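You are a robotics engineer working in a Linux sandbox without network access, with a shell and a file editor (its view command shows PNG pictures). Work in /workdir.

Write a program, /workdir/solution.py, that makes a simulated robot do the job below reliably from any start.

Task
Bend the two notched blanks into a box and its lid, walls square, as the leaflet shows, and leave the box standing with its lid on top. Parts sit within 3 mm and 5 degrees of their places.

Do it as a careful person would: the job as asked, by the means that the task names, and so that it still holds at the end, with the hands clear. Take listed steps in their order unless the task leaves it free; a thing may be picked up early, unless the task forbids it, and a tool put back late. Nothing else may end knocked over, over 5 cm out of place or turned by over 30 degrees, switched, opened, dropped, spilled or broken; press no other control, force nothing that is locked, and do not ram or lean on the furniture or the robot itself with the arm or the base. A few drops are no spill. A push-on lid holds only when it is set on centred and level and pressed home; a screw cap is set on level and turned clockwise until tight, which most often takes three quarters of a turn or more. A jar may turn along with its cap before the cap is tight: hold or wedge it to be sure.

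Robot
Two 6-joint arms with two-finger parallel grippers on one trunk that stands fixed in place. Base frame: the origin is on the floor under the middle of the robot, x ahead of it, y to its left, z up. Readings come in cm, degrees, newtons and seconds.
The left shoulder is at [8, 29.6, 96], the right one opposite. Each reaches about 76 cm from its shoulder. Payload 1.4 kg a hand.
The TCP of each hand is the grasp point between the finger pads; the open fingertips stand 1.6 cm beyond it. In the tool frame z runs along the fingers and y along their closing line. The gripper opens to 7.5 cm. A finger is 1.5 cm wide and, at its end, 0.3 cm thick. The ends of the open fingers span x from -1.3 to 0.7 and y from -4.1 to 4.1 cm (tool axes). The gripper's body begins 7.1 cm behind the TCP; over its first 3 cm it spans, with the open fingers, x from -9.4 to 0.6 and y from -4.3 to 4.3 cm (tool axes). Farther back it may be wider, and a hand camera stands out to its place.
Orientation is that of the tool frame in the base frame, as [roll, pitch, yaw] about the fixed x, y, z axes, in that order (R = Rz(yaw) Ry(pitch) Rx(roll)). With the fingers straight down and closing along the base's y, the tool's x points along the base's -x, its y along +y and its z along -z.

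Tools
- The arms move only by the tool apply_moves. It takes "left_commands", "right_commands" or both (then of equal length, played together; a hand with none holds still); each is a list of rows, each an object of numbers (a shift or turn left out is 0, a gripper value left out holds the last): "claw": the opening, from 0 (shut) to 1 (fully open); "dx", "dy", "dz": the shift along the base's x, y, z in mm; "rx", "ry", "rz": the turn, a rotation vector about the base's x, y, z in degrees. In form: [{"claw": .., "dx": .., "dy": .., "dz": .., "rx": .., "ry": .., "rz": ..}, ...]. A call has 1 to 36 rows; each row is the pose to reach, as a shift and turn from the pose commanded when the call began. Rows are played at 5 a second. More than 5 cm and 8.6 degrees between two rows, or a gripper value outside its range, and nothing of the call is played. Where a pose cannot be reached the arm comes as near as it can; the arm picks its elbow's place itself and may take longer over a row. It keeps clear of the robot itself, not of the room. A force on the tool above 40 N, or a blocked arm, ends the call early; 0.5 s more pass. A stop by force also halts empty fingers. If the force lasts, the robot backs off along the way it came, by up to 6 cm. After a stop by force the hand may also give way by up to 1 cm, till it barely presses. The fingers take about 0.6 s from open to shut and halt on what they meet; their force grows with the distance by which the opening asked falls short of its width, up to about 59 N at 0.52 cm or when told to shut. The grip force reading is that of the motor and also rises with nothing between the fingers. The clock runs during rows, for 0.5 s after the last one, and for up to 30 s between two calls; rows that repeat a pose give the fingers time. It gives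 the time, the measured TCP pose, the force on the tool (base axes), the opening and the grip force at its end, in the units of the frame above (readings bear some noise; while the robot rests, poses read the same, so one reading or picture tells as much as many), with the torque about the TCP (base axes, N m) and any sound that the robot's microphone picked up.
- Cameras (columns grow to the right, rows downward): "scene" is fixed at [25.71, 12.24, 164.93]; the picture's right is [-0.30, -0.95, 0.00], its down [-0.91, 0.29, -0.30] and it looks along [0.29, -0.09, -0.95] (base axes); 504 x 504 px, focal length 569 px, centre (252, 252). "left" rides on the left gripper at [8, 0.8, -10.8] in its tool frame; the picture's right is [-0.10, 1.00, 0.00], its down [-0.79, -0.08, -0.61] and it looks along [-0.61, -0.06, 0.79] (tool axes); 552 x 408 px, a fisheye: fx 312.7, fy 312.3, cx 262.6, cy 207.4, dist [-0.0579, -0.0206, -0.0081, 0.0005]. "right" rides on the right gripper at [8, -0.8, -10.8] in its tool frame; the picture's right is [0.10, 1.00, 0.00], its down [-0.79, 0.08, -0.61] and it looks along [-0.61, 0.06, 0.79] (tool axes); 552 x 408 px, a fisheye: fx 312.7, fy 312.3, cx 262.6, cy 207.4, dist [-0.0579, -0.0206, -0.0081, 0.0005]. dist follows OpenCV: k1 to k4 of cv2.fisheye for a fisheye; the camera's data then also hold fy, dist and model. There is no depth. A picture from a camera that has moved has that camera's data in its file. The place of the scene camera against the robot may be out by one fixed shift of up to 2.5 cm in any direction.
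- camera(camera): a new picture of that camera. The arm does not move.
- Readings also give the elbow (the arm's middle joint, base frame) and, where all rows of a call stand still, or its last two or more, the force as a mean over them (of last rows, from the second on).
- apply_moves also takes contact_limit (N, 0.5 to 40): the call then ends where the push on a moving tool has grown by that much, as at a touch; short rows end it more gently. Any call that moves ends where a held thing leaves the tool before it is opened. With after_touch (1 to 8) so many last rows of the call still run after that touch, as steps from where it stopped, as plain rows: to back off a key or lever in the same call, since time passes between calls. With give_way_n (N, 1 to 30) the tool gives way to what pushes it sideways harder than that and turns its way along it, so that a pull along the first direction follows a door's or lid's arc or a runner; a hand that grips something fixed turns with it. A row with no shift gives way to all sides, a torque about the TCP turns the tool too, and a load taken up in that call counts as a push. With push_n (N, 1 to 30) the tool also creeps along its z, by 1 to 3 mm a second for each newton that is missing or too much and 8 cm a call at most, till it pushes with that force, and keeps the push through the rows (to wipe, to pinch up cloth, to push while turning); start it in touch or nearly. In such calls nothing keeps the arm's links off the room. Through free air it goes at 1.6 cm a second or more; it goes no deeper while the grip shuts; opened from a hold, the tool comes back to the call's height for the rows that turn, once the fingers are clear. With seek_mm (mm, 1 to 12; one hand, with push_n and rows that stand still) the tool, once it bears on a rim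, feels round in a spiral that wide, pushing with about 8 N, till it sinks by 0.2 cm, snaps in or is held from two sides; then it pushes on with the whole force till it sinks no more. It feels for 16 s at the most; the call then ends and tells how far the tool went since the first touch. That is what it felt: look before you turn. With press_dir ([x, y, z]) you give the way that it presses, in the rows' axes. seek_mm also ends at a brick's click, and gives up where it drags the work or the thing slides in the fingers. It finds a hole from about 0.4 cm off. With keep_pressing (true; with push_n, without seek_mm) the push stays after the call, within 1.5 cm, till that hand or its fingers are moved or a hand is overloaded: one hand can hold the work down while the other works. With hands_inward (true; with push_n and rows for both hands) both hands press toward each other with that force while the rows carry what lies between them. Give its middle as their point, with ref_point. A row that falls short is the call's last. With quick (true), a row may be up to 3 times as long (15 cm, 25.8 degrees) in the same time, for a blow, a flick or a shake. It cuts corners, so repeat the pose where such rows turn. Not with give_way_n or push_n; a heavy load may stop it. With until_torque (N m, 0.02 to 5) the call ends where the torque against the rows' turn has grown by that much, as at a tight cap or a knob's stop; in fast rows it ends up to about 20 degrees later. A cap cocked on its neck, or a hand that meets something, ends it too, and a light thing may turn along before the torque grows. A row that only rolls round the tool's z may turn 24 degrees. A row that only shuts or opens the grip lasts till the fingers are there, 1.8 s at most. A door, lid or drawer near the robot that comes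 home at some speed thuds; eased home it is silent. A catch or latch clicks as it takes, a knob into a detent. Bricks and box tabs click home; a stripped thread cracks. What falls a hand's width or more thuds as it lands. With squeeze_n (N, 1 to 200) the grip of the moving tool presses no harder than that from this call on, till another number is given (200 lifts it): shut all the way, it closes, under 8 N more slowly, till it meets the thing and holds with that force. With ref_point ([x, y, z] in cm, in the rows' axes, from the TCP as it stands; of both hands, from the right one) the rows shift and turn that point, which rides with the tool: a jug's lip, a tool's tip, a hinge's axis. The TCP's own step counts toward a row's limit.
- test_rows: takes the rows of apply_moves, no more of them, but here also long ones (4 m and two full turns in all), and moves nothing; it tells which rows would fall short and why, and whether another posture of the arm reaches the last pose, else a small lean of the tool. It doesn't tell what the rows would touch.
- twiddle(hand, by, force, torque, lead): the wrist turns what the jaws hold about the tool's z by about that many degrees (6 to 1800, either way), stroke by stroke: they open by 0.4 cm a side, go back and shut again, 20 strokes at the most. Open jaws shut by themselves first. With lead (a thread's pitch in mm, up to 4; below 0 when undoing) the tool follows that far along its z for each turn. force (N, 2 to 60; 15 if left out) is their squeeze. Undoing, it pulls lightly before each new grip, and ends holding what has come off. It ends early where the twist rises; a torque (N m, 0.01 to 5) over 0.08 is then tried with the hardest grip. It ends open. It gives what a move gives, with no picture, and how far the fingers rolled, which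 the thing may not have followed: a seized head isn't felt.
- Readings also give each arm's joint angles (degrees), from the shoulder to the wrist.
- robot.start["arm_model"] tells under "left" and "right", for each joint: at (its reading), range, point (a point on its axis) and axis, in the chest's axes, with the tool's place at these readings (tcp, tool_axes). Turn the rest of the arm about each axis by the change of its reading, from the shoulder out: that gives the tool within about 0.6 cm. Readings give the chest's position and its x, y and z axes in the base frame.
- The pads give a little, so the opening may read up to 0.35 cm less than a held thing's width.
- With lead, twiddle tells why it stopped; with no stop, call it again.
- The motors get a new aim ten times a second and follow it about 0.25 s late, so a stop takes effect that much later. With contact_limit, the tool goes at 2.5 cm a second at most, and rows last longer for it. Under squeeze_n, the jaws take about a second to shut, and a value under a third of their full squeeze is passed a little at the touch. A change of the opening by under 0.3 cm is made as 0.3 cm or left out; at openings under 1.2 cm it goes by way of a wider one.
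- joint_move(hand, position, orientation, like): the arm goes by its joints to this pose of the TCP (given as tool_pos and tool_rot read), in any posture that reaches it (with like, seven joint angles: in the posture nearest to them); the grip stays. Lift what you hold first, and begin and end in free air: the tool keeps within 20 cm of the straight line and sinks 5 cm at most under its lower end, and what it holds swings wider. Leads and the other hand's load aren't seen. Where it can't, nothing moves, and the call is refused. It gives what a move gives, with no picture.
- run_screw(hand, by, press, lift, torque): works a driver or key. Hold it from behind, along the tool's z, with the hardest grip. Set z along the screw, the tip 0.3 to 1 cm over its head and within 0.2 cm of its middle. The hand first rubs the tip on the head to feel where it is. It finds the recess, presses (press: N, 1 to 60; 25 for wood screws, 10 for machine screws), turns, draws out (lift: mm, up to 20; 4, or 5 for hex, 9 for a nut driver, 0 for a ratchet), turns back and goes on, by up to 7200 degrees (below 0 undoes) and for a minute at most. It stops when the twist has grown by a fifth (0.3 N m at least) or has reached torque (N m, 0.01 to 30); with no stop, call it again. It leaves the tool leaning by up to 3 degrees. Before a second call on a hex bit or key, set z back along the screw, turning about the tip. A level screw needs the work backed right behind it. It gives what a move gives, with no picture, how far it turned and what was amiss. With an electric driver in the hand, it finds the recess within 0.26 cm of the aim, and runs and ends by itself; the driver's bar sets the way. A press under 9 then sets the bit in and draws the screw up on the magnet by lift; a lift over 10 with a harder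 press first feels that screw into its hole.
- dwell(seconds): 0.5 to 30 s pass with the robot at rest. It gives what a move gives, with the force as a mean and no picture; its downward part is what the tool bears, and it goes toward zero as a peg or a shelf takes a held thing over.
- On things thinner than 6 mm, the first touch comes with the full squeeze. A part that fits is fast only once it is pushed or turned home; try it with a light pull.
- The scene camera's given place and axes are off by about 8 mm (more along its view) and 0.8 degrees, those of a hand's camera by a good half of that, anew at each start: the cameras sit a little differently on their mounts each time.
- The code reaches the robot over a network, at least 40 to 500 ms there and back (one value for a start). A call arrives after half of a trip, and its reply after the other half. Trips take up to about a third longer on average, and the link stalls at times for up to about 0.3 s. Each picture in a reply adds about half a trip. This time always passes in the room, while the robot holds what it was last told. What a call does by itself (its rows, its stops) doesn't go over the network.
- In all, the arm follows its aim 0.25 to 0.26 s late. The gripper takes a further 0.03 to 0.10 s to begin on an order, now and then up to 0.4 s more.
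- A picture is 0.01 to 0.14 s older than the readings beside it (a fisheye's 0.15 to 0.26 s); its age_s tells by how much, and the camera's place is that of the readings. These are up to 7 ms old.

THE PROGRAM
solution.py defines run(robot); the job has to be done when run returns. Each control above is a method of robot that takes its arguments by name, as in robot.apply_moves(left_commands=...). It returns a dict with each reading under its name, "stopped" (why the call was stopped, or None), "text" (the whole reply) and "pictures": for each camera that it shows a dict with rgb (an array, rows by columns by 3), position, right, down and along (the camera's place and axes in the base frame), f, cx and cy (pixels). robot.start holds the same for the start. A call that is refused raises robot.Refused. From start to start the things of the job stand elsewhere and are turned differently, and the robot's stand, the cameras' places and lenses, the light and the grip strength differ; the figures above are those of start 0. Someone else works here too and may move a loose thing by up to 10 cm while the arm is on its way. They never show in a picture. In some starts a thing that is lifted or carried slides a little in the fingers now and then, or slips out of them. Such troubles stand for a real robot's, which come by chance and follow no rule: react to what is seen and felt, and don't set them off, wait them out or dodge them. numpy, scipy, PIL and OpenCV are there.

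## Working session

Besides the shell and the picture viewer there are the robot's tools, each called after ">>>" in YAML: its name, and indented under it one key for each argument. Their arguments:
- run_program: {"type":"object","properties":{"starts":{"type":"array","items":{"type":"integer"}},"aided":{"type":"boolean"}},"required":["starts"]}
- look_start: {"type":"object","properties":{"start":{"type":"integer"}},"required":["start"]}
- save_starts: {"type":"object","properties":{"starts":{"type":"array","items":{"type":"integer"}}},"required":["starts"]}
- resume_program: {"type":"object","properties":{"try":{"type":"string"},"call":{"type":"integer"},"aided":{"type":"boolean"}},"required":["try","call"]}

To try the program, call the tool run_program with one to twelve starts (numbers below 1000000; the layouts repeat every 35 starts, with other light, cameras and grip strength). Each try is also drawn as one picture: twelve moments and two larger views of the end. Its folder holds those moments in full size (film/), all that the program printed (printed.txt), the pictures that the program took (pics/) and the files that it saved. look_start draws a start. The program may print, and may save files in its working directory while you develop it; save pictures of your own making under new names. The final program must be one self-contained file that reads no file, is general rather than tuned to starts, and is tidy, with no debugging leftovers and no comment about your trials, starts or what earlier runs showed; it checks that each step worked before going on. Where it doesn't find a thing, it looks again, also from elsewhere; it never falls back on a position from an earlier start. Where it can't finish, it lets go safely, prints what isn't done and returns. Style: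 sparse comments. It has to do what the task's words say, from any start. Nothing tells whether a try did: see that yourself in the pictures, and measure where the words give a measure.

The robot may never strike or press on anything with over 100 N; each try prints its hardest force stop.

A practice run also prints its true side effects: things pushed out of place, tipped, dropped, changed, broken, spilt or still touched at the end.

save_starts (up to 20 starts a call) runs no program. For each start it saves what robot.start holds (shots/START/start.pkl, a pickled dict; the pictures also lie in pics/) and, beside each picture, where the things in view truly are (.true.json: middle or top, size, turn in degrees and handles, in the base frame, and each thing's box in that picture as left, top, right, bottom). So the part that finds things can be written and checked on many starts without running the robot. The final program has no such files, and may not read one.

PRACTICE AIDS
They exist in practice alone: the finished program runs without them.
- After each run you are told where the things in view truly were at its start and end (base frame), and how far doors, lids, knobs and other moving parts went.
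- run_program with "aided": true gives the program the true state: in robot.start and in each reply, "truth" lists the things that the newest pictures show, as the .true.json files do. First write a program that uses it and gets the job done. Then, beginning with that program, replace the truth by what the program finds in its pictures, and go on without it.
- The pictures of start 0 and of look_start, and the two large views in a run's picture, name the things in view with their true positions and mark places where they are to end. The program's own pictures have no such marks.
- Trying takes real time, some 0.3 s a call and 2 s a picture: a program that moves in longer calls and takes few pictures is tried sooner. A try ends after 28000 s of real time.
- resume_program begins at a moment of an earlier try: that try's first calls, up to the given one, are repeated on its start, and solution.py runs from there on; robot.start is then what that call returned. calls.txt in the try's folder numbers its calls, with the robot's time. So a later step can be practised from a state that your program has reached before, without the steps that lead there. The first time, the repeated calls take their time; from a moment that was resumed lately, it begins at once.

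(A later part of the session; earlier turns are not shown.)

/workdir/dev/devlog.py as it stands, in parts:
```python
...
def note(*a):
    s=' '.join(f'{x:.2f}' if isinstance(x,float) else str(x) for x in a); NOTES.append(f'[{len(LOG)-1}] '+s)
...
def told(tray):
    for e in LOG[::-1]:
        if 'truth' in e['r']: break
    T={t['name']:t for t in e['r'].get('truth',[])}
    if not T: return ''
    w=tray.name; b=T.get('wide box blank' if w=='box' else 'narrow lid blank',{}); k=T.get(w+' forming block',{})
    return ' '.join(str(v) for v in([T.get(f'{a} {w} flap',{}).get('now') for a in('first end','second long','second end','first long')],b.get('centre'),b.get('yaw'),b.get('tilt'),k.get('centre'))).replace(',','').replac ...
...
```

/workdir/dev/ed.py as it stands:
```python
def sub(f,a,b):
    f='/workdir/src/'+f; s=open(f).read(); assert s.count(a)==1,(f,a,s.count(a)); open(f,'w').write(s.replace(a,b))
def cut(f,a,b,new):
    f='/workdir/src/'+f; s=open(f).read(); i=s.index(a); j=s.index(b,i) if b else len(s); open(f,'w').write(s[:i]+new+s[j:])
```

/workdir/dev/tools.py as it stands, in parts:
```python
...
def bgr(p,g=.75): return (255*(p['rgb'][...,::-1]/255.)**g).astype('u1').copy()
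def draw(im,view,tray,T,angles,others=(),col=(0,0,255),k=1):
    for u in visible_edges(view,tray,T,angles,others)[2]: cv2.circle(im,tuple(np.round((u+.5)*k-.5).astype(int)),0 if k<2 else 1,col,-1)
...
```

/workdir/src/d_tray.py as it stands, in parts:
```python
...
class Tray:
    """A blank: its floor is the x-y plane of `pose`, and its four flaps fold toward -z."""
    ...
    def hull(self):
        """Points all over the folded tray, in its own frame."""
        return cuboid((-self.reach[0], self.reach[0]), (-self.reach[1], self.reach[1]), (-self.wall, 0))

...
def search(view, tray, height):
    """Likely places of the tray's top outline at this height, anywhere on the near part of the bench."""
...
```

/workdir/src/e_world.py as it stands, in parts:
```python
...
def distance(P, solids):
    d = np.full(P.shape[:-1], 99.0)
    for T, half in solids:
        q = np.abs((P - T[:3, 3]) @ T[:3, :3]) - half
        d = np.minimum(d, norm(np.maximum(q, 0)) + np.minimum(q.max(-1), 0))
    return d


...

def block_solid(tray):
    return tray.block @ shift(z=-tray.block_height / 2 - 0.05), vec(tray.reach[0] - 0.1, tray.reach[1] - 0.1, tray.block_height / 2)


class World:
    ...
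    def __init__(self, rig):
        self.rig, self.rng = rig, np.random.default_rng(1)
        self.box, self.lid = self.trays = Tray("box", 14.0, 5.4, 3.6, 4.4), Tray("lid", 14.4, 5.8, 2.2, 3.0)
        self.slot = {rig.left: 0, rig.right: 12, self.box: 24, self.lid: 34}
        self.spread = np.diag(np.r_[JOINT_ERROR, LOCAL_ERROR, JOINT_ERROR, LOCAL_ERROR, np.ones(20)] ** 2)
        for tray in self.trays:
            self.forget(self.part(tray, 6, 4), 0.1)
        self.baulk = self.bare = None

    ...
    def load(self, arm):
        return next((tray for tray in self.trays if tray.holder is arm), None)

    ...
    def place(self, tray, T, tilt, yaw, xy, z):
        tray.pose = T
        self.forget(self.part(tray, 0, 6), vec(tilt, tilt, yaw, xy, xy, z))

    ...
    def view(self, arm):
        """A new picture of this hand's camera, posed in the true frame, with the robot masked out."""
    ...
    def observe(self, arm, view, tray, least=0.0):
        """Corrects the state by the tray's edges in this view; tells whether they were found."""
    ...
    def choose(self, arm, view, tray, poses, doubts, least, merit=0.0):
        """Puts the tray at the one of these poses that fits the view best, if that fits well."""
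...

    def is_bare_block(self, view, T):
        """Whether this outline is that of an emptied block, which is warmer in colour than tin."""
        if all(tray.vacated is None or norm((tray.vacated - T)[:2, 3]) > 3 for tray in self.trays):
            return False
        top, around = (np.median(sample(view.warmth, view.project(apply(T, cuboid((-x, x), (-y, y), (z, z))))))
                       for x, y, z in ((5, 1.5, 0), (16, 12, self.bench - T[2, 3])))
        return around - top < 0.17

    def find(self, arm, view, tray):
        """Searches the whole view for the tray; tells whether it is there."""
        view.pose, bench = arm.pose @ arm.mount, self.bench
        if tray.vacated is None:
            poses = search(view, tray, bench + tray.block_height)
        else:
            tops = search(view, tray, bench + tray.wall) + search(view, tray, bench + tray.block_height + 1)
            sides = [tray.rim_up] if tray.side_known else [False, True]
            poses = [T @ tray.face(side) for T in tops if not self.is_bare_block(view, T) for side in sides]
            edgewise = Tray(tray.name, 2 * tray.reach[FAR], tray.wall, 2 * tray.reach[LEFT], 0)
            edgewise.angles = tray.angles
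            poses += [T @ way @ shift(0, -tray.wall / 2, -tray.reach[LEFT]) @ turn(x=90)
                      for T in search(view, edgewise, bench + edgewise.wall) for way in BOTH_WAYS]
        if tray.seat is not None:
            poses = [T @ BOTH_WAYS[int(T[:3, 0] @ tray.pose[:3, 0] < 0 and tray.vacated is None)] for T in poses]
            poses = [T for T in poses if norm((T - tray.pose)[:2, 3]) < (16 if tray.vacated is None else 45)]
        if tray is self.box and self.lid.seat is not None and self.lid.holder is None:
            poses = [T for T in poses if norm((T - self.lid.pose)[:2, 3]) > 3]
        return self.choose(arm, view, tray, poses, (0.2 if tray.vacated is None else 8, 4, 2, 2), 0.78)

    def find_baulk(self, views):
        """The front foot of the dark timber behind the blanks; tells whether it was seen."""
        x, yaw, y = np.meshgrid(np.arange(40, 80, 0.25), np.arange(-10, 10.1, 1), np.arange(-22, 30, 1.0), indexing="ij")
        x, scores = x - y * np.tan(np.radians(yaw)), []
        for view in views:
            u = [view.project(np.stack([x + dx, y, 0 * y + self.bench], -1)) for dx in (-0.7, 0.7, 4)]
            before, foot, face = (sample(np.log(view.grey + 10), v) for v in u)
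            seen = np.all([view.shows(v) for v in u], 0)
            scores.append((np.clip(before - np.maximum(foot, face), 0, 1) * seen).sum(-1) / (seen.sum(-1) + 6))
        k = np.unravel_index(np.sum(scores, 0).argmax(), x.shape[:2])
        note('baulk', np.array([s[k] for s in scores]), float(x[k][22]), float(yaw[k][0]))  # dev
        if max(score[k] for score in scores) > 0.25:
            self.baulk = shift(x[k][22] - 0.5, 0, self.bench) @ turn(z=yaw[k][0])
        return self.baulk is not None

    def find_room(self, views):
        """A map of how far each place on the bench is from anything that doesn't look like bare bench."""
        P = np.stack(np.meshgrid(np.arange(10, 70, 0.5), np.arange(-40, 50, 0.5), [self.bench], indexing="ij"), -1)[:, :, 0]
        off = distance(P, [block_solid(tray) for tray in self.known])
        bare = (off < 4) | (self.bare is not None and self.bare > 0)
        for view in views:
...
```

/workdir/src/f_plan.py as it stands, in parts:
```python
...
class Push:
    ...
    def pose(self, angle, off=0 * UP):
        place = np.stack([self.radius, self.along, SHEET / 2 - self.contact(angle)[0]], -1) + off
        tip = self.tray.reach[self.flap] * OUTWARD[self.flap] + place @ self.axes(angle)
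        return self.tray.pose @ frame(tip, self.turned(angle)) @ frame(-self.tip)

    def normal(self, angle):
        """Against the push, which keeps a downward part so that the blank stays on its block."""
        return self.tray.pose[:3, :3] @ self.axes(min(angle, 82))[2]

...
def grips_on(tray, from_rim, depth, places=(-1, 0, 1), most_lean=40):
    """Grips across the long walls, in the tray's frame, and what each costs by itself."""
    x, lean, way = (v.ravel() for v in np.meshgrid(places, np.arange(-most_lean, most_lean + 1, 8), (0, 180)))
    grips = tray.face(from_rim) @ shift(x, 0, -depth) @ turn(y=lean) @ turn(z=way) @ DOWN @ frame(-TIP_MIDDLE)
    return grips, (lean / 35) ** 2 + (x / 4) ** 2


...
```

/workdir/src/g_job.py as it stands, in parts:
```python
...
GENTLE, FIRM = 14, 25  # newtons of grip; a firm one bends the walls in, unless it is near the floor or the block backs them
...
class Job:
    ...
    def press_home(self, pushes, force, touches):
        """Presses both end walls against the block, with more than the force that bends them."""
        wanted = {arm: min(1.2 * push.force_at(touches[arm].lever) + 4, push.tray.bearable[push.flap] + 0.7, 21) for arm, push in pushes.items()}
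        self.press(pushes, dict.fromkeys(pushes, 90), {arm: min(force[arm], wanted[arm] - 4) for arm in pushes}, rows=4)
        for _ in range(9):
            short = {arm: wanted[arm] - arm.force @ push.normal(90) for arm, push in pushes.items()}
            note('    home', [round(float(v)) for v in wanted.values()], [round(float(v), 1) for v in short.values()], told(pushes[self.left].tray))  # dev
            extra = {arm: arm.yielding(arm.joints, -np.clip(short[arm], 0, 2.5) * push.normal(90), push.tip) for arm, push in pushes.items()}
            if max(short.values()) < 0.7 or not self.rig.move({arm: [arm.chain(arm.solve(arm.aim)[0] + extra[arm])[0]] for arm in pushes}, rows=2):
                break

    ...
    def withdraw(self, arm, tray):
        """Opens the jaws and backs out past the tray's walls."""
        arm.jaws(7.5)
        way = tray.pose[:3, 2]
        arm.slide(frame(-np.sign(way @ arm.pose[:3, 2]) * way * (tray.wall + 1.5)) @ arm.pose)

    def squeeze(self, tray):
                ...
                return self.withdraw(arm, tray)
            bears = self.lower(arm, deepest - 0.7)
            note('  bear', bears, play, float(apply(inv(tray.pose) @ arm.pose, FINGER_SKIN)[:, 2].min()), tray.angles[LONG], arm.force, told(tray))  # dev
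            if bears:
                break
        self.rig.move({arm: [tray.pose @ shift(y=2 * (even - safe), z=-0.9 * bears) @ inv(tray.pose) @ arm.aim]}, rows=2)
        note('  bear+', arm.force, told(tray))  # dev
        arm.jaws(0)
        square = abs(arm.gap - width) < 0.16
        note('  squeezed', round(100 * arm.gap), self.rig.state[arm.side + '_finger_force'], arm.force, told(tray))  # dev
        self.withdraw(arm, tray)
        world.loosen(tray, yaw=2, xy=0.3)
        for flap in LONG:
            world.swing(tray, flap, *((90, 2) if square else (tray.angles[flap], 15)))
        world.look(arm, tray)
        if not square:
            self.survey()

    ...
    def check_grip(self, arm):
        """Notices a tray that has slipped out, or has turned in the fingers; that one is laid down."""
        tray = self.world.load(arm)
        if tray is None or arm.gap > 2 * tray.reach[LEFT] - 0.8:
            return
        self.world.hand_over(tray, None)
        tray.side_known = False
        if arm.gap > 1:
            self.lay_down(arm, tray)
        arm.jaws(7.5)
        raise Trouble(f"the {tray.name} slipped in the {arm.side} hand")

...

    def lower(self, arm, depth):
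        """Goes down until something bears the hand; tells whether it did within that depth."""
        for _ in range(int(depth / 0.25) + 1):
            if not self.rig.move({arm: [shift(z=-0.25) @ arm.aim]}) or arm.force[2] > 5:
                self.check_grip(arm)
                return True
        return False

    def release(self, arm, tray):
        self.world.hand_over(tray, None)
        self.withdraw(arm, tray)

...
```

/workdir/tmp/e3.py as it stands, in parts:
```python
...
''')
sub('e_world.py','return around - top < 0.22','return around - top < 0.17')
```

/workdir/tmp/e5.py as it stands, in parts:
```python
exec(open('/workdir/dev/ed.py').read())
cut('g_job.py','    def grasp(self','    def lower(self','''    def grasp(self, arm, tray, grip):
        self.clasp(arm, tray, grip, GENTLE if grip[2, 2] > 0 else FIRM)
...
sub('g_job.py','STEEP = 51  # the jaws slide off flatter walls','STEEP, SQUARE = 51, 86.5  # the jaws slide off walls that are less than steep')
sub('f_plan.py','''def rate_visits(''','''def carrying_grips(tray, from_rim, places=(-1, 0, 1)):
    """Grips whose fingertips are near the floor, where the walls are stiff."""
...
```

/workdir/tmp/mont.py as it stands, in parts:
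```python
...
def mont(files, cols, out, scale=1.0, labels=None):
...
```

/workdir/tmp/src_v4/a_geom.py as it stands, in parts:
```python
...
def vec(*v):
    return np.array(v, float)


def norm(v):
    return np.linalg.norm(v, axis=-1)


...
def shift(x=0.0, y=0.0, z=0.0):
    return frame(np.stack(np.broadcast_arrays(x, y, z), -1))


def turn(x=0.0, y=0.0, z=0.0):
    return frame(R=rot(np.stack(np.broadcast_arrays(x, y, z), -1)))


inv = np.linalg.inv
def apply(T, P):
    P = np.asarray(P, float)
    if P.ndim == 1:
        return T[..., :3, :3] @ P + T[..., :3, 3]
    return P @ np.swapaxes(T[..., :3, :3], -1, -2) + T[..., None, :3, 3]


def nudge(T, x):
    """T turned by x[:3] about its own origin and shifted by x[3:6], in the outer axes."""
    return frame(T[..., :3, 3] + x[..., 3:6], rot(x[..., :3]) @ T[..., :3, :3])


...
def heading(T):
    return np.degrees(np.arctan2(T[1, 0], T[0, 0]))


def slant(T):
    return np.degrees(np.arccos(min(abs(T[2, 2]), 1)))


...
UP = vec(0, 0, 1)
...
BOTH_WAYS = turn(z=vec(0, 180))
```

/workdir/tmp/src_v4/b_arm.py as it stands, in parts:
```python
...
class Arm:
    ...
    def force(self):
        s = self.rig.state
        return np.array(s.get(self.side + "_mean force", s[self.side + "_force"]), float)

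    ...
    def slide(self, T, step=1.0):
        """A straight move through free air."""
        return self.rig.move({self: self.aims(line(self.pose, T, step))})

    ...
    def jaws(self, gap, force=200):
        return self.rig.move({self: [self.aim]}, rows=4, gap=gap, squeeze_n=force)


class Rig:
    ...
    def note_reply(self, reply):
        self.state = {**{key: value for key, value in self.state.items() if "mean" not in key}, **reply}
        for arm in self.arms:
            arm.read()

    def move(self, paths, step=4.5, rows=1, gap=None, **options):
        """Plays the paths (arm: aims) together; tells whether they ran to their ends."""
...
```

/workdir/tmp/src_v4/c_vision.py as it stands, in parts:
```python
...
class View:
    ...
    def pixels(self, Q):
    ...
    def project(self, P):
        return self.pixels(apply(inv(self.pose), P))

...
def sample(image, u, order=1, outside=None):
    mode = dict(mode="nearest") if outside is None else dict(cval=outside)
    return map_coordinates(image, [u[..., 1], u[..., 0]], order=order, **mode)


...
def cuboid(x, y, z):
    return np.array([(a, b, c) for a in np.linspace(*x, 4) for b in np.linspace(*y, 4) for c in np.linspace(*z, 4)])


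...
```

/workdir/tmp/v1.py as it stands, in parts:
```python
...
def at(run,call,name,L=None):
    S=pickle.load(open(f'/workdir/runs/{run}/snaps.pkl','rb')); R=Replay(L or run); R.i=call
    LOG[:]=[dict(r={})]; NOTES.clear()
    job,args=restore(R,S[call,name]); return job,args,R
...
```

```bash
cd /workdir; cp -r src tmp/src_v5; cat > tmp/e1.py <<'E'
exec(open('/workdir/dev/ed.py').read())
sub('e_world.py','Tray("box", 14.0, 5.4, 3.6, 4.4), Tray("lid", 14.4, 5.8, 2.2, 3.0)','Tray("box", 14.0, 5.36, 3.6, 4.4), Tray("lid", 14.4, 5.85, 2.2, 3.0)')
sub('g_job.py',"push.tray.bearable[push.flap] + 0.7, 21)","7.3 * push.tray.wall, 21)")
sub('f_plan.py',"""    return grips, (lean / 35) ** 2 + (x / 4) ** 2
""","""    beyond_view = apply(inv(grips), tray.hull())[..., 0].max(-1) - 9
    return grips, (lean / 35) ** 2 + (x / 4) ** 2 + (np.maximum(beyond_view, 0) / 2.5) ** 2
""")
sub('g_job.py',"""        square = abs(arm.gap - width) < 0.16
""","""        if -0.4 < arm.gap - width < -0.025:  # one side of the floor has lifted, so the walls are askew
            note('  askew', round(100 * arm.gap), told(tray))  # dev
            self.withdraw(arm, tray)
            arm.jaws(width - 1.4)
            self.lower(arm, 5, 24)
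            note('  flat', arm.force, told(tray))  # dev
            arm.slide(tray.pose @ shift(z=deepest + 0.5) @ grip)
            arm.jaws(7.5)
            arm.slide(tray.pose @ grip)
            arm.jaws(0)
        square = abs(arm.gap - width - 0.03) < 0.14
""")
cut('g_job.py',"    def lower(","    def release",'''    def lower(self, arm, depth, force=5):
        """Goes down until something bears the hand; tells whether it did within that depth."""
        for _ in range(int(depth / 0.25) + 1):
            if not self.rig.move({arm: [shift(z=-0.25) @ arm.aim]}) or arm.force[2] > force:
                self.check_grip(arm)
                return True
        return False

''')
sub('g_job.py',"""        tray.side_known = False
        if arm.gap > 1:
""","""        tray.side_known = False
        arm.jaws(0, GENTLE)
        if arm.gap > 1:
""")

# ---- finder
open('/workdir/src/d_tray.py','a').write('''

def edge_maps(view, reach):
    """For eight directions, how surely an edge of that direction passes near each pixel."""
    light, warmth = (np.stack(np.gradient(m)[::-1], -1) for m in (cv2.GaussianBlur(np.log(view.grey + 20), (0, 0), 0.8), view.warmth))
    steps = [np.abs(light @ n) / 0.03 + np.abs(warmth @ n) / 0.025 for n in turn(z=22.5 * np.arange(8))[:, :2, 1]]
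    disc = cv2.getStructuringElement(cv2.MORPH_ELLIPSE, (2 * reach + 1,) * 2)
    edges = [np.clip(steps[k] - 2 * steps[k - 4] - 0.3, 0, 1).astype("f4") for k in range(8)]
    maps = np.stack([cv2.GaussianBlur(cv2.dilate(cv2.blur(edge, (3, 3)), disc), (0, 0), 0.3 + reach / 2) for edge in edges])
    return maps - 0.2 - 0.04 * reach


def rate_outlines(view, maps, tin, half, T):
    """How well the view bears out a tin cuboid with these half sides at each pose."""
    X = inv(view.pose) @ T
    eye, score = inv(X)[:, :3, 3], 0

    def read(image, Q):
        u = np.clip(np.round(view.pixels(Q)), 0, np.array(tin.shape[::-1]) - 1).astype(int)
        return image(u[..., 1], u[..., 0]) * (view.clear_to[u[..., 1], u[..., 0]] > 2 * norm(Q))

    for a, b, c in ((0, 1, 2), (1, 2, 0), (2, 0, 1)):
        for s, t in ((1, 1), (1, -1), (-1, 1), (-1, -1)):
            seen = (s * eye[:, b] > half[b]) | (t * eye[:, c] > half[c])
            n = int(half[a]) + 1
            P = np.eye(3)[[a, b, c]].T @ np.broadcast_arrays((2 * np.arange(n) + 1) / n - 1, s, t)
            Q = apply(X, P.T * half)
            d = np.diff(view.pixels(Q[:, [0, -1]]), axis=1)
            k = np.round(np.arctan2(d[..., 1], d[..., 0]) * 8 / np.pi).astype(int) % 8
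            score = score + seen * read(lambda v, u: maps[k, v, u], Q).sum(1)
    top = apply(T, np.outer(np.linspace(-0.8, 0.8, 5), (half[0], 0, 0))) + 0.6 * UP * (np.abs(T[:, 2, 1:3]) @ half[1:])[:, None, None]
    return score + 2 * read(lambda v, u: tin[v, u], apply(inv(view.pose), top)).sum(1)
''')
cut('e_world.py',"    def is_bare_block","    def find_baulk",'''    def find(self, arm, view, tray):
        """Searches the whole view for a tray that lies on its block; tells whether it is there."""
        view.pose = arm.pose @ arm.mount
        poses = search(view, tray, self.bench + tray.block_height)
        if tray.seat is not None:
            poses = [T @ BOTH_WAYS[int(T[:3, 0] @ tray.pose[:3, 0] < 0)] for T in poses if norm((T - tray.pose)[:2, 3]) < 16]
        if tray is self.box and self.lid.seat is not None and self.lid.holder is None:
            poses = [T for T in poses if norm((T - self.lid.pose)[:2, 3]) > 3]
        return self.choose(arm, view, tray, poses, (0.2, 4, 2, 2), 0.78)

    def fallen_poses(self, views, tray, spread):
        """Likely poses of a folded tray that may have come to rest in any way, about so far from its last place."""
        rng, count, half = self.rng, 60000, vec(*tray.reach[:2], tray.wall / 2)
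        last, outline = tray.block if tray.seat is None else tray.pose, cuboid((-1, 1), (-1, 1), (-1, 1))
        outline = outline[(np.abs(outline) == 1).sum(1) > 1] * half
        others = [other for other in self.known if other is not tray]
        foreign = [solid for other in others for solid in (block_solid(other), outer_solid(other))]
        solids = foreign + [block_solid(tray)] + self.solids(self.trays)
        ground = shift(*last[:2, 3], self.bench)
        tins = [np.clip((np.median(sample(view.warmth, view.project(apply(ground, cuboid((-16, 4), (-14, 14), (0, 0)))))) - view.warmth - 0.16)
                        / 0.08, -1, 1) for view in views]

        def often(share):
            return rng.random(count) < share

        T = turn(z=heading(last) + rng.normal(0, 45, count)) @ turn(y=rng.normal(0, 15, count) * often(0.4))
        T = T @ turn(x=np.where(often(0.4), rng.uniform(0, 180, count), 90 * often(0.25)))
        T = shift(*rng.normal(0, spread, (2, count)), np.abs(T[:, 2, :3]) @ half + rng.uniform(0, 5, count) * often(0.25)) @ ground @ T
        T = T[:, None]
        for reach, kept in ((9, 1500), (7, 500), (5, 200), (3, 100), (2, 50), (1, 50), (1, 50)):
            flat = T.reshape(-1, 4, 4)
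            score = np.mean([rate_outlines(view, edge_maps(view, reach), tin, half, flat) for view, tin in zip(views, tins)], 0)
            P = apply(flat, outline)
            clear = np.minimum(distance(P, solids), P[..., 2] - self.bench).min(1)
            score -= 15 * np.maximum(np.abs(clear) - 0.1 * reach - 0.2, 0) + 10 * np.maximum(0.3 - distance(flat[:, :3, 3], foreign), 0)
            score = score.reshape(T.shape[:2])
            order = np.argsort(-score.max(1))[:kept]
            best, score = T[order, score[order].argmax(1)], score[order].max(1)
            T = nudge(best[:, None], (0.03 + 0.06 * reach) * vec(9, 9, 9, 1, 1, 1) * rng.standard_normal((kept, 15000 // kept, 6)))
            T[:, 0] = best
        poses = []
        for P, s in zip(best, score):
            if s > score[0] - 4 and all(cdist(apply(P, outline), apply(Q, outline)).min(1).max() > 1 for Q in poses):
                poses.append(P)
                note('  fallen?', float(s), P[:3, 3].round(1), round(heading(P)), round(slant(P)))  # dev
        return [P @ turn(x=180 * over) @ shift(z=tray.wall / 2) for P in poses[:3] for over in (0, 1)]

''')
sub('e_world.py','''def block_solid(tray):''','''def outer_solid(tray):
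    return tray.pose @ shift(z=-tray.wall / 2), vec(*tray.reach[:2], tray.wall / 2)


def block_solid(tray):''')
E
python3 tmp/e1.py
cat > tmp/f1.py <<'E'
import sys,time
exec(open('/workdir/tmp/v1.py').read().split("if __name__")[0])
def views_of(run,call,n):
    job,_,R=at(run,call,'survey'); w=job.world; taken=[]
    for k in range(n):
        for i in range(R.i+1,len(R.L)):
            if R.L[i]['name']=='camera': break
        V={}
        for j in range(R.i+1,i): job.rig.note_reply(R.L[j]['r'])
        R.i=i-1
        for a in job.rig.arms:
            if w.load(a) is None: a.aim=a.reading; V[a]=w.view(a)
        for t in w.known:
            if t.side_known and t.holder is None:
                for a in V: w.observe(a,V[a],t,0.7)
        for a in V: V[a].pose=a.pose@a.mount; taken.append(V[a])
    return job,taken,R
if __name__=='__main__':
    run,call,n=sys.argv[1],int(sys.argv[2]),int(sys.argv[3])
    job,taken,R=views_of(run,call,n); w=job.world; NOTES.clear()
    tray=[t for t in w.trays if not t.side_known][0]
    if len(sys.argv)>4: tray.pose=eval(sys.argv[4])
    t0=time.time(); P=w.fallen_poses(taken,tray,7); print('\n'.join(NOTES),time.time()-t0)
    print([(t['centre'],t['yaw'],t['tilt']) for t in R.L[R.i]['state']['truth'] if 'blank' in t['name']],P[0][:3,3],P[1][:3,3])
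    ims=[]
    for v in taken[:4]:
        im=bgr(v.data)
        for T,c in zip(P[::2][::-1],((0,255,255),(0,255,0),(0,0,255))[-len(P)//2:]): draw(im,v,tray,T,tray.angles,col=c)
        ims.append(im[:280])
    mont(ims,2,'/workdir/tmp/m.png',1,list('0123'))
E
python3 tmp/f1.py 044_start12 425 2 "shift(42,7,93)@turn(z=12)"
```

```text
[0]   fallen? 27.74 [45.7  2.5 78.7] 11 36 9.38148045539856
[([45.7, 1.8, 77.6], 11.0, 35), ([45.4, -5.2, 79.1], -5.0, 180)] [45.87  1.41 77.2 ] [45.49  3.49 80.11]
```

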